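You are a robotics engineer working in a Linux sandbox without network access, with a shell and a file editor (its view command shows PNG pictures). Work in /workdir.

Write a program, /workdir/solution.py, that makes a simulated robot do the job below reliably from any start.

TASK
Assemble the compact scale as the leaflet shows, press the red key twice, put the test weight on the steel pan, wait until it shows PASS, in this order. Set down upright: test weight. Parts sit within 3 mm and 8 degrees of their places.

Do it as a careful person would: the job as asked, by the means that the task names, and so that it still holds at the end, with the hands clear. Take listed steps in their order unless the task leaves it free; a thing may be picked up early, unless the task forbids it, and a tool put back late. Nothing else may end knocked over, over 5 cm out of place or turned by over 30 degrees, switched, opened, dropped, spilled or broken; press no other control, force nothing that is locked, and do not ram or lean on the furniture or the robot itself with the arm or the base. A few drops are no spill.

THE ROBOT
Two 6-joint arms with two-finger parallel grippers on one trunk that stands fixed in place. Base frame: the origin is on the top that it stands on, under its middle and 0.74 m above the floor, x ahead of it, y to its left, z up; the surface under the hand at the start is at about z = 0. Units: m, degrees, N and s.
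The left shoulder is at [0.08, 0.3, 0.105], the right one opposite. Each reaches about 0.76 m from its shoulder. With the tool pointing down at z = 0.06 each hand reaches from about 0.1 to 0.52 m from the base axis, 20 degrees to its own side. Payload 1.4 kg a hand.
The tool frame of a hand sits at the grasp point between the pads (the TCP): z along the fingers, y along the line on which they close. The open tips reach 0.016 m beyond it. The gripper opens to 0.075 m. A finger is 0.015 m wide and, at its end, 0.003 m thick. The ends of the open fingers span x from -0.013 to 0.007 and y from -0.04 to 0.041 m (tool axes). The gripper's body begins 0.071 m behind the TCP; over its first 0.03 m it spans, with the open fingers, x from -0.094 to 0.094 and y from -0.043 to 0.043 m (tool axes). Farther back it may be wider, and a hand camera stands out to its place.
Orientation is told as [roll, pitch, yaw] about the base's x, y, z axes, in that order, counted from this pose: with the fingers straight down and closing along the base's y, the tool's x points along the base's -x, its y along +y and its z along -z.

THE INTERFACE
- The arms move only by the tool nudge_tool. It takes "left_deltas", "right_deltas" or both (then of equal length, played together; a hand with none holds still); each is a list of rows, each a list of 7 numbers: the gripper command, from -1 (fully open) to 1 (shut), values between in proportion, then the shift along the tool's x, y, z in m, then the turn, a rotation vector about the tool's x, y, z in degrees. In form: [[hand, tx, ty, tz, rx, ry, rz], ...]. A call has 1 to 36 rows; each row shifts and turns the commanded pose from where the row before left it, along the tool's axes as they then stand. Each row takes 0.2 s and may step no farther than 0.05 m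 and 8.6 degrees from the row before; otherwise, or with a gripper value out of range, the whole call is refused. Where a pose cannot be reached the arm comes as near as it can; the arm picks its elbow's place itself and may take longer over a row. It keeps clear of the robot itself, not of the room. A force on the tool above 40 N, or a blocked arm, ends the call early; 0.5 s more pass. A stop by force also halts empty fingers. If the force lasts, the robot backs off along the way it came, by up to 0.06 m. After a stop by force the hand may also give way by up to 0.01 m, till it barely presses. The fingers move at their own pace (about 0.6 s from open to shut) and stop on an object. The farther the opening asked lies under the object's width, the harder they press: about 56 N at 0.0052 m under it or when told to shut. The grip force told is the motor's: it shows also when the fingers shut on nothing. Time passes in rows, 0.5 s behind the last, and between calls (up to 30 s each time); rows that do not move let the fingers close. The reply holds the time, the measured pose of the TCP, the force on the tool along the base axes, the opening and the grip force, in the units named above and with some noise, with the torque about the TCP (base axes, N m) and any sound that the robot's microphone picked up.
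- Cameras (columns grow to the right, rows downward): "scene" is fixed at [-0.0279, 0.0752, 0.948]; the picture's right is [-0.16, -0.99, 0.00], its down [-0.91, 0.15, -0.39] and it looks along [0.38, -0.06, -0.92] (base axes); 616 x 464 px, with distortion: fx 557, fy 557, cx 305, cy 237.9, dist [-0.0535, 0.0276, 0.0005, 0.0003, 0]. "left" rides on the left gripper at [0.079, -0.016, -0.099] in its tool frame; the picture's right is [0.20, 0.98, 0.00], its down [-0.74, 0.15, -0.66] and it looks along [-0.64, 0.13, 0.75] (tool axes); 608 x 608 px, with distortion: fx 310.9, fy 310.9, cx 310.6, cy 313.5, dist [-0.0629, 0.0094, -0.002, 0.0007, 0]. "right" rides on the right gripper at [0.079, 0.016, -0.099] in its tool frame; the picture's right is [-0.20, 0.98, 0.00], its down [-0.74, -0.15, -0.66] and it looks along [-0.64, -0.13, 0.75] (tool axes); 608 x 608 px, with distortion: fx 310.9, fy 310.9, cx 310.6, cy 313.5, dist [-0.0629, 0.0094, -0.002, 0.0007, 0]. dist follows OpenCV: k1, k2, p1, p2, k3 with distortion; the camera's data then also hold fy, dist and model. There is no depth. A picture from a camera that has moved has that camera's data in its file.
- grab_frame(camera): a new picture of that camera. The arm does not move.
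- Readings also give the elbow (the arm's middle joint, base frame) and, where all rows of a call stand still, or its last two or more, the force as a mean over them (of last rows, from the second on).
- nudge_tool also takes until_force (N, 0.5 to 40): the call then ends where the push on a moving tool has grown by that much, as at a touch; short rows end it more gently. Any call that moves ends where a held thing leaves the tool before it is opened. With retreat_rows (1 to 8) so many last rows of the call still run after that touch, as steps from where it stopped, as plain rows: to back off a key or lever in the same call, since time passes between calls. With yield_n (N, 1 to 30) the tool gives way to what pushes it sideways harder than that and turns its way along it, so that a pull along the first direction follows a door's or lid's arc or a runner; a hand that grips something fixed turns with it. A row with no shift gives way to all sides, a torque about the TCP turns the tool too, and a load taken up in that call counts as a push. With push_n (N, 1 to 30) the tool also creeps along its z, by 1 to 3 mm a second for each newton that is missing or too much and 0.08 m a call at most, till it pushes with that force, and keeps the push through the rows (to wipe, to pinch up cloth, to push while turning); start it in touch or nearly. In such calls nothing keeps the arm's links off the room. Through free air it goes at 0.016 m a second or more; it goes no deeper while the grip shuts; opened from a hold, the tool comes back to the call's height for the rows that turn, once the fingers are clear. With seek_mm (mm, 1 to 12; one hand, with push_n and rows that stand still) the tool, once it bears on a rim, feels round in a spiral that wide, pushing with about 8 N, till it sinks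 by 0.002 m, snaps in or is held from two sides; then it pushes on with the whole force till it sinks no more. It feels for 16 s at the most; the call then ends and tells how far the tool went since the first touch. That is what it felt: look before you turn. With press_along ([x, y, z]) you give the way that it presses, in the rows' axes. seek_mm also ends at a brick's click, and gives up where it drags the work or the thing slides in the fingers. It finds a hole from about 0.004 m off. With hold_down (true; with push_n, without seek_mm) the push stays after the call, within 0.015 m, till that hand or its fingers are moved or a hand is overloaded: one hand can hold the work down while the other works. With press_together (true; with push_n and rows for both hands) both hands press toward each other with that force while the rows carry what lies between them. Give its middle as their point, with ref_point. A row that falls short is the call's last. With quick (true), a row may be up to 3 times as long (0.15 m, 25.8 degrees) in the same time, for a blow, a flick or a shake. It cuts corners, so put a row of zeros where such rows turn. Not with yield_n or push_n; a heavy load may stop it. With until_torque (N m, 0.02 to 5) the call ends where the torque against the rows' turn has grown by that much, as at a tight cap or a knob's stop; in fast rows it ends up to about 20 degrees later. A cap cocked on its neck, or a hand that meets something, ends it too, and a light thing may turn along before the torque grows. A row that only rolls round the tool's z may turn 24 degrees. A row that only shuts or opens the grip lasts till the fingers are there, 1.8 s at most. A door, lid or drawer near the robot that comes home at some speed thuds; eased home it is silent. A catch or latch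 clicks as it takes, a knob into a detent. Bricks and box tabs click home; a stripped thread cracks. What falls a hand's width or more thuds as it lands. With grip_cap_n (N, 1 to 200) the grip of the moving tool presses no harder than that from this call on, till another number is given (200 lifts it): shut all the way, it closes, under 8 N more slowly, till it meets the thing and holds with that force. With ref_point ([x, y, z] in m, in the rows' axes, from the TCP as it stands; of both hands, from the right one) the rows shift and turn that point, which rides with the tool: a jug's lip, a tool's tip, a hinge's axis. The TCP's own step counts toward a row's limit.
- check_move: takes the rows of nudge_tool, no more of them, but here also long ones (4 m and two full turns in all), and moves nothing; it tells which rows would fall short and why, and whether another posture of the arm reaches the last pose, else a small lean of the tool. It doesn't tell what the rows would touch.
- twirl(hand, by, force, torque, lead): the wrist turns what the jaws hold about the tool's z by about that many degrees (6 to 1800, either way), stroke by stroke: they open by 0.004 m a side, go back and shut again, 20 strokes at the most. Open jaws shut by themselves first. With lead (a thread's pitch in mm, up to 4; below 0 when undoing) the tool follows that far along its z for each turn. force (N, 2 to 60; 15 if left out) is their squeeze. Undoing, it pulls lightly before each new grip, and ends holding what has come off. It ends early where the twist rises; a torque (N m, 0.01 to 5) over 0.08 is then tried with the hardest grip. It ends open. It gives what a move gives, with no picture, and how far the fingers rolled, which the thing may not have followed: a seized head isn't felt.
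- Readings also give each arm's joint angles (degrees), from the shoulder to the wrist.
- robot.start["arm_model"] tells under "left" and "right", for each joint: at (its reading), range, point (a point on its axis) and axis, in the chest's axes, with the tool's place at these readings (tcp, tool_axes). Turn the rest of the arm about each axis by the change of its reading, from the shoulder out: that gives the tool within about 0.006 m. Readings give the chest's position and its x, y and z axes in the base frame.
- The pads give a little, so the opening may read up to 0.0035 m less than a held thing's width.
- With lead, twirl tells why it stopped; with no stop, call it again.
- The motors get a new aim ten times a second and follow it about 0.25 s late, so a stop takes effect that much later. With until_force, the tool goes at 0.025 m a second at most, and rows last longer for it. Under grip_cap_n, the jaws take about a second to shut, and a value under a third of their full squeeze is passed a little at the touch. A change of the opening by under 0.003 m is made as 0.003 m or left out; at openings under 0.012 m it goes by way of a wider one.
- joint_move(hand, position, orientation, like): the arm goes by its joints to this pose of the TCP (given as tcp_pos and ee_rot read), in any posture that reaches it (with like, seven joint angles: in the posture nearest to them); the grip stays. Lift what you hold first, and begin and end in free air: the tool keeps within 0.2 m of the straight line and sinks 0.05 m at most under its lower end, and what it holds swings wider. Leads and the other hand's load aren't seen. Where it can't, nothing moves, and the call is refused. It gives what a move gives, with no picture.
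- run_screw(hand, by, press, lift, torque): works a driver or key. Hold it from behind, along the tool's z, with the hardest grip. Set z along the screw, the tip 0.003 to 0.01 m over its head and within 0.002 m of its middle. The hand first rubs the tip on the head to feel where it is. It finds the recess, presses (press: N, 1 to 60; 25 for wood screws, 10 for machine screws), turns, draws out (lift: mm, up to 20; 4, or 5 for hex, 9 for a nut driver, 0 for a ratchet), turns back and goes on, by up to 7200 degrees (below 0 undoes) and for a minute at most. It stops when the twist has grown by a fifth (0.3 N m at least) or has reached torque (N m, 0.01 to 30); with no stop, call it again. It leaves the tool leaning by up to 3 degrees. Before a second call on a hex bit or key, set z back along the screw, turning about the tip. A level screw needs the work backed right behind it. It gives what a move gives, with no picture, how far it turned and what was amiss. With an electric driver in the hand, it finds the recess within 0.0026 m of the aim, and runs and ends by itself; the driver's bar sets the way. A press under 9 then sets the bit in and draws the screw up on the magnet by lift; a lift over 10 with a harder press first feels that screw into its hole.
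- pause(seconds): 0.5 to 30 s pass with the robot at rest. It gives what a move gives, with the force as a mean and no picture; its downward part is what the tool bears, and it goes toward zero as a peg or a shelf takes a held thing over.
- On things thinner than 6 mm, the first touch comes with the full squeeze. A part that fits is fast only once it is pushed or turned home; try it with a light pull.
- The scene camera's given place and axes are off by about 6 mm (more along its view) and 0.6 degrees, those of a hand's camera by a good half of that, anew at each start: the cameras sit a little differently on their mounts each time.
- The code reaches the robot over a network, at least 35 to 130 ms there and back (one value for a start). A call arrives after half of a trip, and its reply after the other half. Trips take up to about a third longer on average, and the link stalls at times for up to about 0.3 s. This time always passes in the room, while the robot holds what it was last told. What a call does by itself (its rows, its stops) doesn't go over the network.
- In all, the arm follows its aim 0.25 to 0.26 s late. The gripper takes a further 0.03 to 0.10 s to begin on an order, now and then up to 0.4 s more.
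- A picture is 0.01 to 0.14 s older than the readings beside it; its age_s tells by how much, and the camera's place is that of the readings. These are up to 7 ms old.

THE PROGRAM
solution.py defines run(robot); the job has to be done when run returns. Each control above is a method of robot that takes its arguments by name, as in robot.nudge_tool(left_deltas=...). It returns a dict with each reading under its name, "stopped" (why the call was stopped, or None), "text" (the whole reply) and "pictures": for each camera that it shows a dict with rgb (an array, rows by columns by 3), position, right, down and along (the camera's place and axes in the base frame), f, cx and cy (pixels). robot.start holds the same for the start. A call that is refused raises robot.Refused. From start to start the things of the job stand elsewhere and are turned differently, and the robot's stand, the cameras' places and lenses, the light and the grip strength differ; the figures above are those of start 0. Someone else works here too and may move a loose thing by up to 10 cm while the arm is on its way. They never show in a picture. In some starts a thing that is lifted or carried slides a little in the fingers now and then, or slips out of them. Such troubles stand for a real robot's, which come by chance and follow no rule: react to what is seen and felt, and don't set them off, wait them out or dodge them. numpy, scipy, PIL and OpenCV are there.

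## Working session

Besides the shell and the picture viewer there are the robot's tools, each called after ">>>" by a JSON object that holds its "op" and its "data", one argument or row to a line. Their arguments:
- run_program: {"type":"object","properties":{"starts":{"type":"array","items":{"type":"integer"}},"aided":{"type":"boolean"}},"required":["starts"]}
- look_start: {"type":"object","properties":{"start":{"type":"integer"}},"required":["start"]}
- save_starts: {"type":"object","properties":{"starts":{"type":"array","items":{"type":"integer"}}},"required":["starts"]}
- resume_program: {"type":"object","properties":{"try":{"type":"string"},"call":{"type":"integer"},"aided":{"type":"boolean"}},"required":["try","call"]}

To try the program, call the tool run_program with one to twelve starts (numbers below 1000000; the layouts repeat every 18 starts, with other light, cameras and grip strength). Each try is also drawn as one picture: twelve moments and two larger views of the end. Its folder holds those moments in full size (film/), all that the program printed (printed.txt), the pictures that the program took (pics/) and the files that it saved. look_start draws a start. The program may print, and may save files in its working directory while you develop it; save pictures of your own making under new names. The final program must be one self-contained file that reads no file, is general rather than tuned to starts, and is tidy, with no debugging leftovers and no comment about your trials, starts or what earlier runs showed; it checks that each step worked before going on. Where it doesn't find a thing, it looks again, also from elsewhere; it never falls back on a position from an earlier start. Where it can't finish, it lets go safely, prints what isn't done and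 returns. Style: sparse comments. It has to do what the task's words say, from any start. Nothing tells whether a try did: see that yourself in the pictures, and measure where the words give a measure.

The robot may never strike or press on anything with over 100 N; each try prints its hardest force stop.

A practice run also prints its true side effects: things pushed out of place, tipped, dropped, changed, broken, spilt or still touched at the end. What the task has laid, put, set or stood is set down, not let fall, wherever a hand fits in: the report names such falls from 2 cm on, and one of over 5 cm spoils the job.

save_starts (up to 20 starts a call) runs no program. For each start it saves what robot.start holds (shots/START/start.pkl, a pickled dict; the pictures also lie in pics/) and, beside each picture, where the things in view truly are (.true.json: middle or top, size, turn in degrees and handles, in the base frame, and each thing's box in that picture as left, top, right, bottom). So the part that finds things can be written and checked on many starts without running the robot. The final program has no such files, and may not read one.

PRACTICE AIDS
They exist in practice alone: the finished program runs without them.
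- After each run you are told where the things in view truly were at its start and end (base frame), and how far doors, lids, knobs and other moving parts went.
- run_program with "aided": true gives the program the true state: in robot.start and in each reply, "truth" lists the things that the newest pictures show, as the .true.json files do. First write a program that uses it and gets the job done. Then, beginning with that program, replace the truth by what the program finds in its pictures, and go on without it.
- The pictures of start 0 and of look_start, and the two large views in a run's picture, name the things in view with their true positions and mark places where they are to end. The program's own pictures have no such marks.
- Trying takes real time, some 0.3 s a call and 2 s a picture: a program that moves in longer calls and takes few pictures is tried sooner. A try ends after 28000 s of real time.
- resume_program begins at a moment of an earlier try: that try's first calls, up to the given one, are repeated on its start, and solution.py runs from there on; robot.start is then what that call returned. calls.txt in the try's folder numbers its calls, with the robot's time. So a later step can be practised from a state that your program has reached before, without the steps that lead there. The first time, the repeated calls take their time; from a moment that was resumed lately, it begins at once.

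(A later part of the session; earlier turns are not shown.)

```bash
cd /workdir; wc -l src/*.py dev/dbg.py build.py; cat build.py; cat dev/dbg.py; cat runs/022_start0/log.txt | cut -c1-220
```

```text
  111 src/p1_geom.py
   67 src/p2_kin.py
  206 src/p3_vision.py
  161 src/p4_models.py
  204 src/p5_arm.py
   96 src/p6_terrain.py
  169 src/p7_find.py
   67 src/p8_plan.py
  463 src/p9_job.py
   52 dev/dbg.py
    9 build.py
 1605 total
import glob,sys,re
s=''.join(open(f).read().rstrip('\n')+'\n' if i==0 else '\n\n'+open(f).read().strip('\n')+'\n' for i,f in enumerate(sorted(glob.glob('/workdir/src/p*.py'))))
if 'final' in sys.argv:
    s=''.join(l for l in s.splitlines(True) if '#dbg' not in l)
else:
    s+='\n\n'+open('/workdir/dev/dbg.py').read()
    for a in sys.argv[1:]: s+='\n\n'+open(a).read()
compile(s,'solution.py','exec')
open('/workdir/solution.py','w').write(s); print(len(s.splitlines()),'lines')
# ---- dev hooks (prepended in debug builds)
import pickle as _pk, time as _time
UNITS = np.array([DEG] * 3 + [MM] * 3)
_LOG = open('log.txt', 'w'); _V = []; _T0 = _time.time(); _TRUTH = {}; _STATE = dict(calls=0, t=0.0, S=None)
def _f(a):
    if isinstance(a, (np.ndarray, list, tuple)):
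        try: return '[' + ' '.join('%.1f' % x if abs(x) > 1 or True else '%.2f' % x for x in np.ravel(a)) + ']'
        except Exception: return str(a)
    if isinstance(a, (float, np.floating)): return '%.2f' % a
    return str(a)
def note(*a):
    _LOG.write('c%d v%d %s\n' % (_STATE['calls'], len(_V) - 1, ' '.join(map(_f, a)))); _LOG.flush()
def _eat(r):
    if not isinstance(r, dict): return
    _STATE['t'] = r.get('t', _STATE['t'])
    tr = [t for t in r.get('truth') or [] if 'centre' in t]
    if tr: _STATE['truth'] = tr
    for t in tr:
        _TRUTH.setdefault(t['name'], {}); 
        if t['name'] == 'compact scale' and _STATE['S'] is None: _STATE['S'] = np.array(t['centre']) * [1, 1, 0]
    for n in {t['name'] for t in tr}: _TRUTH[n] = [t for t in tr if t['name'] == n] + [t for t in _TRUTH[n] if n == 'penlight battery'][:4]
class Spy:
    def __init__(self, robot):
        self.r = robot; self.start = robot.start; self.Refused = robot.Refused; _eat(robot.start)
    def __getattr__(self, name):
        def call(**k):
            r = getattr(self.r, name)(**k); _STATE['calls'] += 1; _eat(r)
            if r.get('stopped') or any('out of reach' in q for q in r): note('!!', name, r.get('stopped'), [(q, r[q]) for q in r if 'out of reach' in q])
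            if name in ('nudge_tool', 'pause'):
                odd = [l for l in r['text'].splitlines() if not l.startswith(('t:', 'left_', 'right_', 'chest ', 'left joints allow', 'right joints allow', 'truth'))]
                if odd and not odd[0].startswith('heard: snap') and not odd[0].startswith('heard: click'): note('SAYS', [l[:150] for l in odd[:3]], [q for q in r if not q.startswith(('left', 'right', 'chest')) and q not in ('stopped', 'text', 't', 'pictures', 'truth')])
            return r
        return call
def versus(job, part):
    ts = [t for n, l in _TRUTH.items() if n.endswith(part.kind.name) for t in l]
    if not ts or _STATE['S'] is None: return ''
    t = min(ts, key=lambda t: norm(t['centre'] - _STATE['S'] - part.middle))
    return 'err' + _f((part.middle - t['centre'] + _STATE['S']) / MM) + ' tilt %s' % t['tilt']
def keep(view, job):
    d = {a: b for a, b in view.__dict__.items() if a not in ('arm', 'image', 'covered')}
    d.update(side=view.arm.side, camera=view.arm.camera, png=cv2.imencode('.png', view.image.astype(np.uint8))[1], cov=cv2.imencode('.png', view.covered)[1],
             truth=_STATE.get('truth'), call=_STATE['calls'], parts=[(p.kind.name, p.pose) for p in job.loose + job.fitted], width=view.arm.width)
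    _V.append(d)
def mark(view, part):
    _V[-1]['mark'] = (part.kind.name, part.pose)
def dump(job):
    _pk.dump(dict(V=_V, S=_STATE['S'], base=job.arms[0].foot @ shift(-job.arms[0].chain.points[0])), open('log.pkl', 'wb'))
    print('calls', _STATE['calls'], 'views', len(_V), 't', _STATE['t'], 'real', round(_time.time() - _T0))
_run = run
def run(robot):
    try: _run(Spy(robot))
    finally: dump(_STATE['job'])
c3 v0 cal left True 0.97
c6 v1 cal left True 0.95
c9 v2 cal left True 0.94
c12 v3 cal left True 0.91
c15 v4 cal left True 0.96
c35 v10 cal right True 0.98
c38 v11 cal right True 0.92
c41 v12 cal right True 0.94
c44 v13 cal right True 0.92
c47 v14 cal right True 0.97
c62 v19 found battery 0.95 err[-0.0 0.1 0.7] tilt 0
c62 v19 found battery 0.98 err[0.1 0.2 1.1] tilt 0
c62 v19 found pan guard 0.92 err[-0.0 -0.4 0.5] tilt 13
c62 v19 found dust seal 0.81 err[-1.2 -0.0 -1.6] tilt 0
c62 v19 found pan support 0.78 err[-0.0 -0.1 1.3] tilt 0
c62 v19 found battery cover None None
c62 v19 found steel pan 0.99 err[0.5 -0.5 -0.9] tilt 0
c62 v19 found bubble level 0.94 err[-0.2 0.3 -0.2] tilt 0
c62 v19 found test weight 0.66 err[-0.5 -0.9 -0.7] tilt 90
c96 v29 found battery cover None None
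c131 v39 found battery cover None None
```

```bash
cd /workdir; cat src/p9_job.py
```

```text
# ---------------------------------------------------------------- the job

class Astray(Failed):
    """A part is not where it was thought to be."""


class Part:
    """A part and its pose. While it is held, grasp is the tool's pose in its frame, and taken is that at the pick."""

    def __init__(self, kind, M):
        self.kind, self.pose = kind, M
        self.arm, self.grasp, self.taken, self.width = None, None, None, 0.0

    @property
    def solids(self):
        return [move(self.pose, corners) for corners in self.kind.solids]

    @property
    def middle(self):
        return move(self.pose, self.kind.middle)

    def bulk(self):
        """Points all over the hand and the part in it."""
        return np.vstack([skin(self.width, self.arm.side), move(inv(self.grasp), self.kind.points)])


def miss(kind, M, goal):
    """How far a part at M is from the goal: the shift of its middle and its turn, in world axes."""
    twin = min(kind.twins, key=lambda twin: norm(rotvec((M @ twin)[:3, :3] @ goal[:3, :3].T)))
    R = aligning(goal[:3, 2], M[:3, 2]) if kind.round else (M @ twin)[:3, :3] @ goal[:3, :3].T
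    return move(M, kind.middle) - move(goal, kind.middle), rotvec(R)


def centred(grasp, planned):
    """The grasp that results when the fingers close on a part and square it up."""
    return planned @ exp(log(inv(planned) @ grasp) * [0, 1, 0, 1, 0, 1])


def clearance(tool, points, terrain):
    """The lift from the given pose after which the points are clear of everything near them."""
    return shift(Z * (max(0, -terrain.gaps(tool[None], points)[0, 2]) + 4 * MM))


class Job:
    SPOTS = np.array([(-0.15, 0.06), (-0.12, 0.25), (0.04, 0.28), (0.04, 0.14), (-0.05, 0.17)])
    UNSEEN = solid(rectangle(-30, 0, 230, 420), 0, 72)
    SLIPS = [pose(rot(Y * pitch * DEG), np.array([x, 0, z]) * MM)
             for pitch in (0, -12, 12, -25, 25, -40, 40) for x in (0, -5, 5) for z in (0, -5, 5)]
    NUDGES = np.array([(0, 0, 0), (0, 0, 0), (0, -0.9, 0), (0, 0.9, 0), (0.9, 0, 0), (-0.9, 0, 0)]) * MM
    ORDER = (BATTERY, GUARD, SEAL, SUPPORT, COVER, PAN, LEVEL, WEIGHT)

    def __init__(self, robot):
        self.robot = robot
        scale = find_scale(View(robot.start["pictures"]["scene"]))
        if scale.score < 0.5:
            raise Failed("the scale is not to be seen")
        base = inv(pose(rot(Z * rotvec(scale.pose[:3, :3])[2]), scale.pose[:3, 3] * [1, 1, 0]))
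        self.arms = [Arm(robot, side, base) for side in SIDES]
        self.stand = [move(base, corners) for corners in STAND]
        self.clutter = [BODY, *FITTINGS, *PEGS, *self.stand]
        self.todo = [seat.kind for seat in ASSEMBLY + [WEIGHING]]
        self.loose, self.fitted, self.unseen = [], [], True

    def solids(self, but=None):
        return [corners for part in self.loose + self.fitted if part is not but for corners in part.solids]

    def terrain(self, but=None):
        return Terrain([PLANK, *LEAFLET, *self.clutter, *self.solids(but), *[self.UNSEEN] * self.unseen])

    def isolate(self, view, part):
        """The view with everything near the part covered, save what it stands on."""
        on_deck = (np.abs(part.middle[:2]) < BODY[:, :2].max(0)).all()
        return view if on_deck else view.without(self.clutter + self.solids(part), 1)

    # ------------------------------------------------------------ getting about

    def travel(self, arm, goals, terrain, points=None):
        """Takes the hand to the first of the goals to which there is a free way."""
        self.make_room(arm)
        for goal in goals:
            way = route(arm, goal, terrain, skin(arm.opening, arm.side) if points is None else points)
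            if way is not None:
                arm.parked = False
                return arm.run(way + way[-1:])
        return False

    def make_room(self, arm):
        for other in self.arms:
            if other is not arm:
                self.park(other)

    def park(self, arm):
        if not arm.parked:
            arm.fix, arm.opening = np.eye(4), arm.OPEN
            way = route(arm, arm.place(arm.rest), self.terrain(), skin(arm.opening, arm.side))
            arm.run(way or [q for q in (raised(arm, arm.tool, 0.06, 0), arm.rest) if q is not None])
            arm.parked = True

    def look(self, arm):
        arm.fix = np.eye(4)
        view = arm.look()
        view.known = arm.register(view, self.solids())
        keep(view, self)  #dbg
        return view

    def observe(self, arm, point, distance, earlier=(), slant=25):
        """A view of the point from a new direction, in a list that is empty if there is none."""
        arm.fix, arm.opening, terrain = np.eye(4), arm.OPEN, self.terrain()
        if self.travel(arm, vantages(arm, np.asarray(point), distance, terrain, earlier, slant), terrain):
            return [self.look(arm)]
        return []

    def close_ups(self, arm, part, slant):
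        views = []
        for _ in range(2):
            views += self.observe(arm, part.middle, 0.165 + max(0, part.kind.middle[2] - 0.01) * 1.5, views, slant)
        return views

    # ------------------------------------------------------------ finding

    def calibrate(self, arm):
        views = []
        for x, distance in [(0, 0.26), (-0.02, 0.21), (0.02, 0.2), (-0.03, 0.19), (0, 0.19)] * 2:
            views += self.observe(arm, [x, 0, DECK], distance, views, 20)
            note("cal", arm.side, views[-1].known, views[-1].score)  #dbg
            if len(arm.sightings) >= 5:
                return views
        raise Failed("the %s camera does not find the scale" % arm.side)

    def survey(self):
        """Finds all loose parts anew."""
        before, self.loose, self.unseen, views, missing = self.loose, [], True, [], list(self.todo)
        for attempt in range(3):
            for arm, sign in zip(self.arms, (1, -1)):
                if not arm.sightings:
                    views += self.calibrate(arm)
                for x, y in self.SPOTS + attempt * np.array([-0.03, 0.03]):
                    views += self.observe(arm, [x, sign * y, BOARD], 0.25, views * attempt, 10 + 10 * attempt)
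            for view in views:
                if not view.known:
                    view.pose = view.arm.predict(view.joints)[0]
            for kind in sorted(missing, key=self.ORDER.index):
                clear = [view.without(self.clutter + self.solids(), 1) for view in views]
                found = detect(kind, clear, [part.pose for part in before if part.kind is kind])
                note("found", kind.name, found and found.score, found and versus(self, Part(kind, found.pose)))  #dbg
                if found:
                    self.loose.append(Part(kind, found.pose))
                    missing.remove(kind)
            if not missing:
                self.unseen = False
                return
        raise Failed("the %s cannot be found" % missing[0].name)

    def inspect(self, arm, part):
        """Measures a part from near by, and checks that its neighbours have not been moved."""
        views = self.close_ups(arm, part, 28)
        for other in self.loose:
            if norm(other.middle - part.middle) < 0.16 and views:
                clear = clearest([self.isolate(view, other) for view in views], other.kind, other.pose, 2)
                if clear:
                    found = (polish if other is part else measure)(other.kind, clear, other.pose)
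                    note("inspect", other.kind.name, found.score, found.count, miss(other.kind, found.pose, other.pose)[0] / MM, versus(self, Part(other.kind, found.pose)))  #dbg
                    if found.score < other.kind.least - 0.1:
                        raise Astray("the %s is not where it was" % other.kind.name)
                    if other is part:
                        part.pose = found.pose

    def regard(self, part):
        """Looks how a held part sits in the hand, and where that is; tells whether it can be made out."""
        arm, kind = part.arm, part.kind
        part.pose = arm.tool @ inv(part.grasp)
        view = self.look(arm)

        def refit(grasp, degrees, millimetres):
            about = adjoint(grasp @ shift(PAD))
            doubt = about @ spread([0.7, degrees, 0.7], [millimetres, 0.5, millimetres]) @ about.T
            return fit(kind.shape, [view], arm.tool @ inv(grasp), doubt)

        found = refit(part.taken, 2, 0.5)
        if found.score < 0.7:
            slid = max((refit(part.taken @ shift(PAD) @ slip @ shift(-PAD), 5, 2) for slip in self.SLIPS), key=merit)
            note("  wide", found.score, found.count, slid.score, slid.count, log(shift(-PAD) @ inv(part.taken) @ inv(slid.pose) @ arm.tool @ shift(PAD)) / UNITS)  #dbg
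            if slid.score > max(found.score + 0.2, 0.5) and slid.count > found.count:
                found, part.taken = slid, inv(slid.pose) @ arm.tool
        note("held", view.known, view.score, found.score, found.count, log(shift(-PAD) @ inv(part.taken) @ inv(found.pose) @ arm.tool @ shift(PAD)) / UNITS, arm.width / MM, versus(self, Part(kind, found.pose)))  #dbg
        seen = found.score > 0.35
        if arm.width < part.width - 7 * MM or kind is SEAL and not seen:
            part.arm = None
            self.withdraw(arm)
            raise Astray("the %s has slipped from the hand" % kind.name)
        part.grasp = inv(found.pose) @ arm.tool if seen else part.grasp
        part.pose = arm.tool @ inv(part.grasp)
        mark(view, part)  #dbg
        return seen

    def shows(self, arm, word, looks):
        """Waits for the display to show the word."""
        views = []
        for attempt in range(looks):
            if attempt % 3 == 0:
                views += self.observe(arm, DISPLAY, 0.15, views, 15)
            else:
                self.robot.pause(seconds=0.5 + 0.2 * attempt)
                views.append(self.look(arm))
            note("display", word, views and read_display(views[-1]))  #dbg
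            if views and read_display(views[-1]) == word:
                return True
        return False

    # ------------------------------------------------------------ handling

    def pick(self, part, step):
        """Takes the part and lifts it; tells whether the hand could get there."""
        arm, kind, planned, terrain = step.arm, part.kind, inv(part.pose) @ step.tool, self.terrain()
        self.make_room(arm)
        arm.opening = min(step.width + REACHING, arm.OPEN)
        rise = clearance(step.tool, skin(arm.opening, arm.side), terrain)
        if not all(arm.allows([arm.joints(tool)]) for tool in (step.tool, step.place)):
            return False
        if not self.travel(arm, [shift(12 * MM * Z) @ rise @ step.tool], terrain):
            return False
        for _ in range(3):
            arm.descend(rise @ part.pose @ planned, 3 * MM, 4 * MM)
            view = self.isolate(self.look(arm), part)
            about = adjoint(inv(part.pose) @ shift(part.middle))
            found = fit(kind.shape, [view], part.pose, about @ spread([1, 1, 2], [2, 2, 0.5]) @ about.T)
            off = (arm.tool - rise @ found.pose @ planned)[:3, 3]
            note("hover", view.known, found.score, found.count, miss(kind, found.pose, part.pose)[0] / MM, off / MM)  #dbg
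            if found.score < kind.least - 0.15:
                raise Astray("the %s is not under the hand" % kind.name)
            part.pose = found.pose
            if norm(off[:2]) < 3 * MM:
                break
        arm.descend(part.pose @ planned, 1.8 * MM, 1.3 * MM)
        part.arm, part.width = arm, step.width
        part.grasp = part.taken = centred(inv(part.pose) @ arm.tool, planned)
        note("down", log(inv(part.pose @ planned) @ arm.tool) / UNITS)  #dbg
        arm.grip(max(0, step.width - kind.squeeze), grip_cap_n=kind.force)
        if kind is SEAL and arm.width > step.width - MM:
            arm.grip(arm.width - 3.5 * MM)
        note("shut", arm.width / MM, step.width / MM, arm.reply[arm.side + "_grasp_force"])  #dbg
        if not -6 * MM < arm.width - step.width < 3 * MM:
            self.release(part, REACHING)
            raise Astray("the fingers missed the %s" % kind.name)
        arm.load, arm.unsure = kind.weight, 10.0
        arm.glide(shift(Z * (0.025 + arm.load * 1.5 * MM)) @ arm.tool, pace=0.3)
        self.regard(part)
        return True

    def withdraw(self, arm):
        arm.load, arm.unsure = 0.0, 10.0
        way = [raised(arm, arm.tool, height, 0) for height in (0.008, 0.02, 0.04)]
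        arm.run([q for q in way if q is not None] or [arm.aim], 0.4)

    def release(self, part, spare):
        arm, part.arm = part.arm, None
        arm.grip(part.width + spare, grip_cap_n=200)
        self.withdraw(arm)

    def carry(self, part, goal):
        """Brings the held part over the goal; gives the lift that is left to go down, or None."""
        arm, terrain = part.arm, self.terrain(part)
        rise = clearance(goal @ part.grasp, part.bulk(), terrain)
        high = shift(10 * MM * Z) @ rise @ goal @ part.grasp
        if np.isfinite(strain(arm, np.array([high, goal @ part.grasp]))).all():
            near = norm((arm.tool - high)[:2, 3]) < 8 * MM and norm(log(inv(high) @ arm.tool)[:3]) < 6 * DEG
            if near or self.travel(arm, [high], terrain, part.bulk()):
                return rise
        return None

    def set_aside(self, part, first=()):
        """Sets the held part down on a free spot."""
        arm, kind, terrain = part.arm, part.kind, self.terrain(part)

        def others():
            options = [grasp_costs(arm, kind, goal, terrain, part.grasp[None], np.array([part.width]), REACHING)
                       for goal, _ in stages(kind, part.pose, terrain)]
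            for cost, tool in sorted(options, key=lambda option: option[0][0])[:8]:
                if np.isfinite(cost[0]):
                    yield tool[0] @ inv(part.grasp)

        for goal in itertools.chain(first, others()):
            rise = self.carry(part, goal)
            if rise is not None:
                self.regard(part)
                arm.descend(rise @ goal @ part.grasp, 3 * MM, 4 * MM)
                arm.glide(goal @ part.grasp, free=False)
                if kind is not SEAL:
                    arm.push(1.5 + arm.load)
                part.pose = goal if kind is BATTERY else pose(aligning(goal[:3, 2], Z) @ goal[:3, :3], [*goal[:2, 3], floor(goal[:3, 3])])
                note("aside", goal[:3, 3] / MM)  #dbg
                return self.release(part, REACHING)
        raise Failed("there is no place to set the %s down" % kind.name)

    def aim(self, part, goal):
        """Lines the held part up just above the goal; gives the lift that is left to go down, or None."""
        for attempt in range(4):
            rise = self.carry(part, goal)
            if rise is None:
                return None
            part.arm.descend(rise @ goal @ part.grasp, 1.5 * MM, 3 * MM)
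            seen = self.regard(part)
            off, turned = miss(part.kind, part.pose, rise @ goal)
            note("off", off / MM, turned / DEG)  #dbg
            if seen and norm(off[:2]) < 1.5 * MM and off[2] > -3.5 * MM and norm(turned) < 2 * DEG:
                return rise
        return None

    def lower(self, part, goal, rise, seat):
        """Lowers the held part into its seat and pushes it home; tells whether it got there."""
        arm, start = part.arm, part.arm.tool

        def within(height):
            seen = self.regard(part)
            off, turned = miss(part.kind, part.pose, goal)
            note("within", height / MM, off / MM, turned / DEG, arm.reply[arm.side + "_ft_force"], arm.heard)  #dbg
            return seen and off[2] < height and norm(off[:2]) < 2.7 * MM and norm(turned) < 5 * DEG

        arm.heard, entry = "", min(rise[2, 3], (start - goal @ part.grasp)[2, 3]) - 3 * MM
        arm.glide(shift(entry * Z) @ goal @ part.grasp, goal @ part.grasp, free=False)
        if within(9 * MM if part.kind is SEAL else 6.5 * MM) or "snap" in arm.heard:
            if not seat.pushes:
                return True
            for force in seat.pushes:
                if "snap" in arm.heard or not arm.push(force + arm.load):
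                    break
                note("push", force, *[a / u for a, u in zip(miss(part.kind, arm.tool @ inv(part.grasp), goal), (MM, DEG))], arm.reply[arm.side + "_ft_force"], arm.heard)  #dbg
            arm.push(0.5 + arm.load)
            if "snap" in arm.heard or within(1.2 * MM if seat.snaps else 2.5 * MM):
                return True
        arm.glide(shift(5 * MM * Z) @ start)
        return False

    def insert(self, part, goal, seat):
        """Puts the held part into its seat, if that can be done with the present grasp."""
        arm, kind, taken = part.arm, part.kind, part.taken
        for nudge in self.NUDGES:
            if part.taken is not taken:
                cost, tool = grasp_costs(arm, kind, seat.pose, self.terrain(part), part.grasp[None], np.array([part.width]), LEAVING)
                if not np.isfinite(cost[0]):
                    return False
                goal, taken = tool[0] @ inv(part.grasp), part.taken
            rise = self.aim(part, shift(nudge) @ goal)
            if part.taken is taken:
                if rise is None:
                    return False
                if self.lower(part, shift(nudge) @ goal, rise, seat):
                    return True
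        return False

    def seated(self, arm, part, seat):
        """Checks by sound or by sight that a part that was let go sits in its seat."""
        kind, part.pose = part.kind, seat.pose
        if "snap" in arm.heard:
            return True
        views = self.close_ups(arm, part, 30)
        there = fit(kind.shape, views, seat.pose, spread(1.5, 0.8), (4, 3, 2, 2))
        found = there if there.score > SURE else polish(kind, views, seat.pose)
        off, turned = miss(kind, found.pose, seat.pose)
        note("SEATED", kind.name, there.score, *[a / u for a, u in zip(miss(kind, there.pose, seat.pose), (MM, DEG))], found.score, off / MM, turned / DEG, versus(self, Part(kind, there.pose)))  #dbg
        if found.score < there.score + 0.15 and there.score > 0.4:
            off, turned = miss(kind, there.pose, seat.pose)
        elif found.score < 0.4:
            raise Astray("the %s is not in its place" % kind.name)
        part.pose = found.pose
        return norm(off) < 2.5 * MM and norm(turned) < 6 * DEG

    def fetch(self, seat):
        """Picks up a part for the seat; gives it, the move that was chosen and the part's goal."""
        def moves(part):
            return plan(self.arms, part.kind, part.pose, seat.pose, self.terrain(part))

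        options = [(step, part) for part in self.loose if part.kind is seat.kind for step in itertools.islice(moves(part), 1)]
        for first, part in sorted(options, key=lambda option: option[0].cost):
            self.inspect(first.arm, part)
            for step in itertools.islice(moves(part), 40):
                note("PLAN", part.kind.name, step.arm.side, step.cost, step.staged, step.width, step.goal[:3, 3] / MM, step.tool[:3, 2])  #dbg
                goal = step.place @ inv(step.tool) @ part.pose
                if self.pick(part, step):
                    return part, step, goal
        raise Failed("there is no way to take the %s" % seat.kind.name)

    # ------------------------------------------------------------ the steps

    def install(self, seat):
        for _ in range(8):
            try:
                part, step, goal = self.fetch(seat)
                if step.staged or not self.insert(part, goal, seat):
                    self.set_aside(part, [goal] * step.staged)
                    continue
                self.release(part, LEAVING)
                if self.seated(step.arm, part, seat):
                    note("DONE", part.kind.name)  #dbg
                    part.pose = seat.pose
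                    self.loose.remove(part)
                    self.fitted.append(part)
                    self.todo.remove(part.kind)
                    return
            except Astray as trouble:
                note("ASTRAY", trouble)  #dbg
                self.survey()
        raise Failed("the %s does not go into its place" % seat.kind.name)

    def press(self, word):
        """Presses the red key once, after which the display shows the word."""
        for force in (4, 7, 11):
            terrain = self.terrain()
            options = [(cost + extra, arm, tool) for arm in self.arms for extra, cost, tool in zip(
                TOUCH.costs, *grasp_costs(arm, TOUCH, shift(KEY), terrain, TOUCH.grasps, TOUCH.widths, 0))]
            for cost, arm, tool in sorted(options, key=lambda option: option[0]):
                self.make_room(arm)
                arm.opening = 0.0
                if np.isfinite(cost) and self.travel(arm, [shift(20 * MM * Z) @ tool], terrain):
                    break
            else:
                raise Failed("there is no way to the red key")
            self.look(arm)
            arm.heard = ""
            arm.descend(tool, 2 * MM, 2 * MM)
            arm.push(force, 6 * MM + (arm.tool - tool)[2, 3])
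            note("pressing", force, (arm.tool - tool)[:3, 3] / MM, arm.reply[arm.side + "_ft_force"], arm.heard)  #dbg
            arm.glide(shift(20 * MM * Z) @ tool, pace=0.5)
            if self.shows(arm, word, 4) or "click" in arm.heard:
                return
        raise Failed("the red key does not respond")

    def wait_for_pass(self):
        if not any(self.shows(arm, "PASS", 8) for arm in sorted(self.arms, key=lambda arm: arm.parked)):
            raise Failed("the display does not show PASS")

    def clear_away(self):
        """Sets down whatever is still held, and takes both hands back."""
        for part in self.loose:
            if part.arm:
                self.set_aside(part)
        for arm in self.arms:
            self.park(arm)


def run(robot):
    steps = [("find the parts", Job.survey)]
    steps += [("fit the " + seat.kind.name, partial(Job.install, seat=seat)) for seat in ASSEMBLY]
    steps += [("press the red key", partial(Job.press, word="CAL")),
              ("press the red key again", partial(Job.press, word="SOOO")),
              ("put the test weight on the pan", partial(Job.install, seat=WEIGHING)),
              ("wait for PASS", Job.wait_for_pass)]
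    job = None
    try:
        job = Job(robot)
        _STATE["job"] = job  #dbg
        while steps:
            steps[0][1](job)
            del steps[0]
        print("The scale is assembled and shows PASS.")
    except (Failed, robot.Refused) as trouble:
        print("Stopped: %s. Not done: %s." % (trouble, "; ".join(name for name, _ in steps)))
    try:
        if job:
            job.clear_away()
    except (Failed, robot.Refused) as trouble:
        print("The hands are not clear: %s." % trouble)
```

```bash
cd /workdir; cat src/p3_vision.py src/p4_models.py
```

```text
# ---------------------------------------------------------------- vision

# Colour weights: the inside of an outline is higher in this channel than its outside.
LIGHT = np.array([0.33, 0.34, 0.33])
BLUE = np.array([-0.7, 0.0, 0.7])
RED = np.array([0.7, -0.35, -0.35])
YELLOW = np.array([0.35, 0.35, -0.7])
DARK = np.array([0.2, -1.4, 0.3])
GREEN = np.array([-0.8, 1.6, -0.8])
LIME = np.array([-0.6, 0.9, -0.3])
ANY = np.zeros(3)

Edges = namedtuple("Edges", "points pixels normals colours")
Fit = namedtuple("Fit", "pose score count information")


class Shape:
    """Convex solids that form one silhouette, or lie in layers along z, and convex marks that face away from z = 0.

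    Of a sleeve round the z axis only the side towards the camera counts.
    """

    def __init__(self, solids, marks=(), layered=False, sleeve=False):
        self.solids, self.marks, self.layered, self.sleeve = list(solids), list(marks), layered, sleeve


class View:
    """A picture, the camera's pose and the pixels that are known to be covered."""

    def __init__(self, picture):
        self.image = picture["rgb"].astype(np.float32)
        self.size = np.array(self.image.shape[1::-1])
        self.focal = np.array([picture["f"], picture.get("fy", picture["f"])])
        self.centre = np.array([picture["cx"], picture["cy"]])
        self.dist = np.array(picture.get("dist", np.zeros(5)), float)
        axes = np.array([picture["right"], picture["down"], picture["along"]]).T
        self.pose = pose(Rotation.from_matrix(axes).as_matrix(), picture["position"])
        self.covered = np.zeros(self.image.shape[:2], np.uint8)

    def flatten(self, points):
        local = move(inv(self.pose), points)
        depth = np.maximum(local[..., 2:], 0.01)
        return local[..., :2] / depth, depth[..., 0]

    def ahead(self, corners, M):
        """The part of a convex solid at pose M that lies in front of the camera."""
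        depth = move(inv(self.pose) @ M, corners)[:, 2] - 0.02
        front, back = depth > 0, depth <= 0
        if front.all() or back.all():
            return corners
        share = (depth[front, None] / (depth[front, None] - depth[back]))[..., None]
        return np.vstack([corners[front], *(corners[front, None] * (1 - share) + corners[back] * share)])

    def distort(self, flat):
        k1, k2, p1, p2, k3 = self.dist
        x, y = flat[..., 0], flat[..., 1]
        r = np.minimum(x * x + y * y, 3.0)
        gain = 1 + r * (k1 + r * (k2 + r * k3))
        bent = [x * gain + 2 * p1 * x * y + p2 * (r + 2 * x * x), y * gain + p1 * (r + 2 * y * y) + 2 * p2 * x * y]
        return np.stack(bent, -1) * self.focal + self.centre

    def project(self, points):
        return self.distort(self.flatten(points)[0])

    def shows(self, pixels):
        inside = ((pixels > 3) & (pixels < self.size - 4)).all(-1)
        index = np.clip(pixels, 0, self.size - 1).round().astype(int)
        return inside & (self.covered[index[..., 1], index[..., 0]] == 0)

    def sample(self, pixels, image=None):
        return cv2.remap(self.image if image is None else image, pixels.astype(np.float32), None,
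                         cv2.INTER_LINEAR, borderMode=cv2.BORDER_REPLICATE)

    def without(self, solids, border=3):
        """This view with the given convex solids covered."""
        other = copy.copy(self)
        other.covered = self.covered.copy()
        for corners in solids:
            flat, depth = self.flatten(self.ahead(corners, np.eye(4)))
            if depth.max() > 0.02:
                hull = cv2.convexHull(np.clip(flat, -4, 4).astype(np.float32))[:, 0]
                rim = np.linspace(hull, np.roll(hull, -1, 0), 6, axis=1).reshape(-1, 2)
                rim = [self.distort(rim).round().astype(np.int32)]
                cv2.fillPoly(other.covered, rim, 1)
                cv2.polylines(other.covered, rim, True, 1, 2 * border + 1)
        return other

    def edges(self, shape, M, step=3.0):
        """Evenly spaced points on the visible outlines of a shape at pose M."""
        eye = move(inv(M), self.pose[:3, 3])
        pieces = shape.solids + [mark for mark in shape.marks if eye[2] / mark[0][-1, 2] > 1]
        ends, sides = [], []
        for corners, _ in pieces:
            corners = self.ahead(corners, M)
            flat, depth = self.flatten(move(M, corners))
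            hull = cv2.convexHull((flat * 300).astype(np.float32), returnPoints=False)[:, 0]
            ends.append(np.c_[corners / depth[:, None], 1 / depth, flat][hull])
            sides.append(len(hull))
        first, last = np.vstack(ends), np.vstack([np.roll(e, -1, 0) for e in ends])
        owner = np.repeat(np.arange(len(pieces)), sides)
        along = (last - first)[:, 4:]
        outward = unit(along[:, ::-1] * [1, -1])
        run = np.r_[0, np.cumsum(norm(along) * self.focal[0])]
        at = np.arange(step / 2, run[-1], step)
        side = np.searchsorted(run, at, "right") - 1
        mixed = first[side] + (last - first)[side] * ((at - run[side]) / np.diff(run)[side])[:, None]
        flat = mixed[:, 4:]
        pixels = self.distort(flat)
        keep = self.shows(pixels) & (mixed[:, 3] < 40) & (norm(flat) < 1.6)
        if len(shape.solids) > 1:
            beyond = (flat + outward[side] * 1.5 / self.focal[0]) @ outward.T - (first[:, 4:] * outward).sum(1)
            inside = np.maximum.reduceat(beyond, np.r_[0, np.cumsum(sides)[:-1]], 1)[:, :len(shape.solids)] < 0
            if shape.layered:
                distances = np.array([abs(eye[2] - corners[:, 2].mean()) for corners, _ in pieces])
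                inside &= distances[:len(shape.solids)] < distances[owner[side], None]
            keep &= ~inside.any(1) | (owner[side] >= len(shape.solids))
        tangent = self.distort(flat + 1e-4 * unit(along)[side]) - pixels
        colours = np.array([colour for _, colour in pieces])[owner[side]]
        points = mixed[:, :3] / mixed[:, 3:4]
        if shape.sleeve:
            keep &= (unit(points[:, :2]) * unit((eye - points)[:, :2])).sum(1) > -0.15
        found = points, pixels, unit(tangent[:, ::-1] * [1, -1]), colours
        return Edges(*[a[keep] for a in found])

    def search(self, edges, radius):
        """Distance along each normal to the likeliest edge, and that edge's contrast."""
        steps = np.arange(-radius - 1.5, radius + 1.6, 0.5)
        line = edges.pixels[:, None] + steps[:, None] * edges.normals[:, None]
        aside = edges.normals[:, None, ::-1] * [1, -1]
        profile = (self.sample(line - aside) + self.sample(line) + self.sample(line + aside)) / 3
        fall = contrast((profile[:, :-4] + profile[:, 1:-3] - profile[:, 3:-1] - profile[:, 4:]) / 2, edges.colours)
        steps, left, middle, right = steps[3:-3], fall[:, :-2], fall[:, 1:-1], fall[:, 2:]
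        merit = np.sqrt(np.maximum(middle, 0)) * np.exp(-0.5 * (steps / radius) ** 2)
        merit *= (middle >= left) & (middle > right) & self.shows(line[:, 3:-3])
        best = np.arange(len(merit)), merit.argmax(1)
        bend = np.minimum(left[best] - 2 * middle[best] + right[best], -1e-6)
        offset = steps[best[1]] + 0.25 * np.clip((left[best] - right[best]) / bend, -1, 1)
        return offset, np.where(merit[best] > 0, middle[best], 0)

    def slopes(self, edges, M):
        """How far each edge point moves along its normal under a twist of the shape."""
        points = move(M, edges.points)
        change = self.project(points[:, None] + 1e-5 * M[:3, :3].T) - self.project(points)[:, None]
        gradient = (change * edges.normals[:, None]).sum(-1) / 1e-5
        return np.c_[np.cross(edges.points, gradient), gradient]

    def scan(self, shape, poses, radius, blur=2.0):
        """Slides each pose's outline over the picture; gives (score, pose), best first."""
        soft = cv2.GaussianBlur(self.image, (0, 0), blur)
        falls = [cv2.Sobel(soft, -1, *order) * (-blur / 4) for order in ((1, 0), (0, 1))]
        span = np.arange(0, radius + 1, blur)
        span = np.r_[-span[:0:-1], span]
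        slides = np.stack(np.meshgrid(span, span), -1).reshape(-1, 2)
        results = []
        for M in poses:
            edges = self.edges(shape, M)
            if len(edges.points) < 8:
                continue
            edges = Edges(*[a[::len(a) // 120 + 1] for a in edges])
            at = edges.pixels[:, None] + slides
            fall = sum(self.sample(at, f) * n[:, None, None] for f, n in zip(falls, edges.normals.T))
            score = (np.tanh(contrast(fall, edges.colours) / 12) * self.shows(at)).sum(0) / (len(at) + 5)
            J = self.slopes(edges, M)[:, 3:] @ M[:2, :3].T
            d = np.linalg.solve(J.T @ J + np.eye(2), J.T @ edges.normals @ slides[score.argmax()])
            results.append((score.max(), shift([*d, 0]) @ M))
        return sorted(results, key=lambda result: -result[0])


def contrast(fall, colours):
    signed = np.einsum("nsc,nc->ns", fall, colours)
    blind = ~colours.any(1)
    signed[blind] = norm(fall[blind]) / 2
    return signed


def fit(shape, views, start, doubt, radii=(8, 6, 4, 3, 2, 2), prior=None):
    """Moves a shape onto the edges in the views; doubt is the covariance of the prior pose.

    Where there are several views, each may shift by a pixel or so on its own.
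    """
    M, prior, count = start, start if prior is None else prior, len(views)
    stiffness = np.eye(6 + 2 * count) * (2.0 if count > 1 else 1e6)
    stiffness[:6, :6] = np.linalg.inv(doubt)
    shifts = np.zeros((count, 2))
    for radius in radii:
        seen = []
        for k, view in enumerate(views):
            edges = view.edges(shape, M)
            if len(edges.points):
                edges = edges._replace(pixels=edges.pixels + shifts[k])
                J = np.c_[view.slopes(edges, M), np.kron(np.eye(count)[k], edges.normals)]
                seen.append((*view.search(edges, radius), J))
        if not seen:
            return Fit(M, 0.0, 0, np.zeros((6, 6)))
        offset, strength, J = (np.concatenate(a) for a in zip(*seen))
        pull, d = stiffness @ np.r_[log(inv(M) @ prior), -shifts.ravel()], np.zeros(len(stiffness))
        for softness in (3, 1.5, 1, 1):
            weight = np.clip(strength / 20, 0, 1) / (1 + ((offset - J @ d) * 4 / radius / softness) ** 2)
            weight /= max(1.0, radius / 2) ** 2
            information = (J.T * weight) @ J
            d = np.linalg.solve(information + stiffness, (J.T * weight) @ offset + pull)
        M, shifts = M @ exp(d[:6]), shifts + d[6:].reshape(-1, 2)
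    hits = (np.abs(offset - J @ d) < 0.9) & (strength > 5)
    return Fit(M, hits.mean(), int(hits.sum()), information[:6, :6])


# ---------------------------------------------------------------- the things of the job
# The world frame has the base's axes and lies on the table under the middle of the scale.

def chamfered(x, y, a, b, low, high, edge):
    return np.vstack([solid(rectangle(x, y, a, b), low, high - edge), solid(rectangle(x, y, a - edge, b - edge), high)])


BOARD, DECK = 9 * MM, 30 * MM
SCALE = Shape([], [
    (solid(rectangle(0, 0, 97.65, 51.66, 2.6), 30), LIGHT),
    *[(solid(rectangle(x, 5.64, 4.96, 9.19), 30), BLUE) for x in (56.5, 79.5)],
    *[(solid(rectangle(x, -8.4, 4.96, 4.85), 30), -BLUE) for x in (56.5, 79.5)],
    (solid(rectangle(-73.5, 16, 15.4, 28.9, 1.5), 30, 30.6), -LIGHT),
    (solid(rectangle(-73.5, 16, 12.04, 26.05), 30.6), LIGHT + YELLOW),
    (solid(rectangle(-63, -34, 7.46, 12.03, 3), 30.5, 33.5), RED),
    (solid(rectangle(-86, -34, 7.46, 12.03, 3), 30.5, 33.5), -LIGHT),
    *[(chamfered(x, y, 3, 3, 30, 35.3, 1), -LIGHT) for x in (-39, 31) for y in (-23.5, 23.5)],
    *[(solid(rectangle(68, y, 21, 1.57), 30, 42.6), -LIGHT) for y in (-27.19, 27.19)]])

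SITE = Shape([], SCALE.marks + [(solid(rectangle(0, 0, 135.25, 260.3), 9), GREEN)])
KEY, DISPLAY = np.array([[-63, -34, 33.5], [-73.5, 16, 30.6]]) * MM
PEGS = [solid(rectangle(x, y, 2, 2), 9, 18) for x in (-93, -75, -49, -31) for y in (110, 145)]
PEGS += [solid(rectangle(-65, -125, 4.5, 4.5), 9, 23), solid(rectangle(0, 0, 111, 34), 9, 17),
         solid(rectangle(0, 0, 61, 65), 9, 17)]
PLANK = solid(rectangle(0, 0, 135, 260), 0, 9)
BODY = solid(rectangle(0, 0, 103, 57, 8), 9, 30)
FITTINGS = [corners for corners, _ in SCALE.marks[7:]]
FITTINGS += [solid(circle(10) + [-4, 0], 30, 39), solid(rectangle(-4, 0, 4.5, 4.5), 30, 50)]
FITTINGS += [solid(rectangle(x, y, 1.6, 2.2), 30, 38) for x in (47.6, 65.4, 70.6, 88.4) for y in (-18, 18)]
LEAFLET = [solid(rectangle(300 + z / 5, 0, 148 - z / 5, 290), 0, z + 12) for z in range(0, 265, 12)]
# The robot's own post and feet, in its base frame.
STAND = [solid(circle(60), 0, 25), solid(circle(50), 0, 600), *[solid(rectangle(60, y, 40, 102), 0, 20) for y in (-300, 300)],
         *[solid(circle(58) + [66, y], 0, 150) for y in (-300, 300)]]


class Kind:
    """A sort of part. Its frame has z along its axis, and starts at its foot (a battery's middle)."""

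    def __init__(self, name, shape, holds, turns, force=40, squeeze=1.0, body=None, rests=("standing",), least=0.55, weight=0.0):
        self.name, self.shape, self.rests, self.least = name, shape, rests, least
        self.force, self.squeeze, self.weight = force, squeeze, weight
        self.solids = body or [corners for corners, _ in shape.solids]
        self.corners = np.vstack(self.solids)
        self.middle = (self.corners.max(0) + self.corners.min(0)) / 2
        spans = [np.linspace(a, b, int((b - a) / 0.008) + 2) for a, b in zip(self.corners.min(0), self.corners.max(0))]
        self.points = np.stack(np.meshgrid(*spans), -1).reshape(-1, 3)
        self.round = turns > 2
        if self.round:
            self.points[:, :2] *= np.minimum(1, spans[0][-1] / (norm(self.points[:, :2]) + 1e-9))[:, None]
        self.twins = np.array([turn(Z * angle) for angle in np.arange(turns) * 2 * np.pi / turns])
        self.grasps, self.widths, self.costs = (np.array(a) for a in zip(*holds))


def holds(across, width, point, pitches, cost=0.0, upward=Z):
    """Grasps that close along `across` with the ends of the pads round the point (mm)."""
    upright = np.c_[np.cross(across, -upward), across, -upward]
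    return [(pose(upright @ rot(Y * pitch * DEG), np.array(point) * MM) @ shift(-PAD), width * MM, cost + (pitch / 45) ** 2)
            for pitch in pitches]


def hoop(inner, outer, height, count=12):
    arcs = circle(1, 3 * count)
    arcs = [np.roll(arcs, -3 * k, 0)[:4] for k in range(count)]
    return [solid(np.vstack([outer * arc, inner * arc[::3]]), 0, height) for arc in arcs]


def painted(colour, solids):
    return Shape([(corners, colour) for corners in solids])


PAD = np.array([0.5, 0, 12.5]) * MM
PITCHES = range(-32, 33, 8)
BATTERY = Kind(
    "battery",
    Shape([(lathe((6.9, -24.15), (6.9, 9.8)), BLUE), (lathe((6.9, 9.8), (6.9, 23.2)), -BLUE)],
          [(lathe((6.9, -24.15)), -BLUE), (lathe((6.9, 23.2)), BLUE)], layered=True, sleeve=True),
    [hold for across in (X, -X) for hold in holds(across, 14, (0, -0.5, 0), PITCHES, upward=Y)],
    turns=48, body=[lathe((7, -25), (7, 25))], rests=("lying",))
COVER = Kind(
    "battery cover", painted(DARK, [solid(rectangle(0, 0, 31.2, 24.3, 1), 0, 18.3)]),
    holds(Y, 49, (0, 0, 9), PITCHES) + holds(X, 63, (0, 0, 9), PITCHES, 1.0), turns=2)
LEVEL = Kind(
    "bubble level", Shape([(lathe((7.2, 0), (7.6, 0.6), (7.6, 14), (7.1, 14.6)), YELLOW)], [(lathe((6.6, 14.8)), LIME)]),
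    holds(Y, 16, (0, 0, 11), PITCHES) + holds(Y, 16, (0, 0, 8), (-64, -56, -48, 48, 56, 64)),
    turns=24, body=[lathe((8, 0), (8, 15))], rests=("standing", "lying"))
SEAL = Kind(
    "dust seal", painted(RED, hoop(11, 15, 8.6)), holds(Y, 30, (0, 0, 5.5), range(-40, 41, 8)), turns=24,
    squeeze=2.6 * MM)
GUARD = Kind(
    "pan guard",
    painted(BLUE, [solid(wall, 0, 17.8) for s in (-1, 1)
                   for wall in (rectangle(s * 28.45, 0, 1.35, 41.4), rectangle(0, s * 40.05, 29.8, 1.35))]),
    [hold for y in (0, -10, 10) for hold in holds(X, 60, (0, y, 10), PITCHES, abs(y) / 20)], turns=2, force=25)
SUPPORT = Kind(
    "pan support",
    painted(DARK, [solid(rectangle(0, 0, 7.9, 7.9), 0, 13.6), solid(rectangle(0, 0, 6.2, 30), 5.5, 12.7),
                   *[chamfered(0, y, 22.1, 3.9, 4.5, 13.7, 1.4) for y in (-29.7, 29.7)]]),
    holds(X, 16, (0, 0, 8), PITCHES[1:-1]) + holds(X, 16, (0, 0, 11), PITCHES[1:-1], 1.0) + holds(Y, 67, (0, 0, 10), PITCHES, 2.0)
    + [hold for y in (-30, 30) for hold in holds(X, 44, (0, y, 10), PITCHES, 3.0)], turns=2)
PAN = Kind(
    "steel pan", painted(ANY, [solid(rectangle(0, 0, 24.4, 35.9, 0.5), 10)]), holds(X, 49, (0, 0, 8), PITCHES) + holds(X, 49, (0, 0, 9.5), PITCHES, 1.0),
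    turns=2, force=25, body=[solid(rectangle(0, 0, 24.5, 36), 0, 10)], least=0.65)
WEIGHT = Kind(
    "test weight",
    Shape([(lathe((18, 0), (18.8, 1), (18.8, 49)), ANY), (lathe((18.8, 49), (14.5, 52.5)), ANY),
           (lathe((13.5, 57), (16.4, 60), (16.4, 63.5), (13.3, 66)), ANY)], layered=True),
    holds(Y, 38, (0, 0, 33), PITCHES) + [(shift(G[:3, 2] * 5 * MM) @ G, width, cost) for G, width, cost in
                                         holds(Y, 38, (0, 0, 30), (-64, -58, -52, -46, 46, 52, 58, 64))],
    turns=24, force=200, rests=("standing", "lying"), least=0.4, weight=4.9)
TOUCH = Kind("red key", painted(RED, [lathe((1, 0))]), holds(Y, 0, (0, 0, 8), PITCHES), turns=24)

# A seat has the pushes that take a part home; they end at the snap, if it has one.
Seat = namedtuple("Seat", "kind pose pushes snaps")
CROSSWISE = rot(Z * np.pi / 2)
FIRM = (5, 8, 12, 16, 21, 27)
ASSEMBLY = [
    Seat(BATTERY, pose(rot(X * np.pi / 2), [0.0795, -0.0004, 0.037]), FIRM, True),
    Seat(BATTERY, pose(rot(X * np.pi / 2), [0.0565, -0.0004, 0.037]), FIRM, True),
    Seat(COVER, pose(CROSSWISE, [0.068, 0, DECK]), FIRM, True),
    Seat(LEVEL, shift([-0.022, -0.042, 0.0245]), (4, 9), False),
    Seat(SEAL, shift([-0.004, 0, DECK]), (), False),
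    Seat(GUARD, pose(CROSSWISE, [-0.004, 0, DECK]), (4,), False),
    Seat(SUPPORT, pose(CROSSWISE, [-0.004, 0, 0.0395]), FIRM, True),
    Seat(PAN, pose(CROSSWISE, [-0.004, 0, 0.0455]), (3,), False)]
WEIGHING = Seat(WEIGHT, shift([-0.004, 0, 0.0555]), (2,), False)

# A finger's sections from its tip up: z, its back edge in x, its front edge, its thickness.
FINGER = np.array([[16, -3.5, 4.5, 2.3], [11, -7, 7, 3.2], [0, -15, 7, 5.3], [-12, -24, 7, 7.6],
                   [-36, -44, 7, 18], [-48, -65, 7, 24], [-58, -94, 7, 29], [-72, -94, 7, 35]])


def finger(width, heights):
    """Corners of one finger's sections at the given heights."""
    back, front, thick = (np.interp(-np.asarray(heights), -FINGER[:, 0], FINGER[:, k]) for k in (1, 2, 3))
    corners = [np.c_[x, y + width / 2 / MM, heights] for x in (back, front) for y in (0 * thick, thick)]
    return np.stack(corners, 1) * MM


def gripper(width):
    """Convex solids of a hand in its tool frame."""
    sections = finger(width, FINGER[:, 0])
    pieces = [sections[a:b].reshape(-1, 3) for a, b in ((0, 4), (3, 5), (4, 8))]
    return pieces + [p * [1, -1, 1] for p in pieces] + [solid(rectangle(-43, 0, 51, 51), -70, -95)]


def skin(width, side):
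    """Points all over a hand and its camera, in its tool frame."""
    heights = [16, 13, 10, 6, 2, -3, -8, -14, -21, -28, -36, -43, -50, -58]
    points = []
    for back, outer_back, front, outer_front in finger(width, heights):
        count = int((front - back)[0] / (3 * MM + (0.016 - back[2]) / 7)) + 2
        points += [np.linspace(back, front, count), np.linspace(outer_back, outer_front, count)]
    points = np.vstack(points)
    camera = 16 if side == "right" else -16
    rest = [solid(rectangle(x, 0, 0, y), -70, -92) for x in (-97, -43, 10) for y in (0, 25, 52, 36 + width / 2 / MM)]
    rest += [solid(circle(r, 8) + [x, y], *z) for r, x, y, z in (
        (33, -44, 0, (-120, -150)), (55, -44, 0, (-170, -200)), (0, 79, camera, (-92,)),
        (20, 81, camera, (-90,)), (32, 86, camera, (-102, -130)))]
    return np.unique(np.vstack([points, points * [1, -1, 1], *rest]), axis=0)
```

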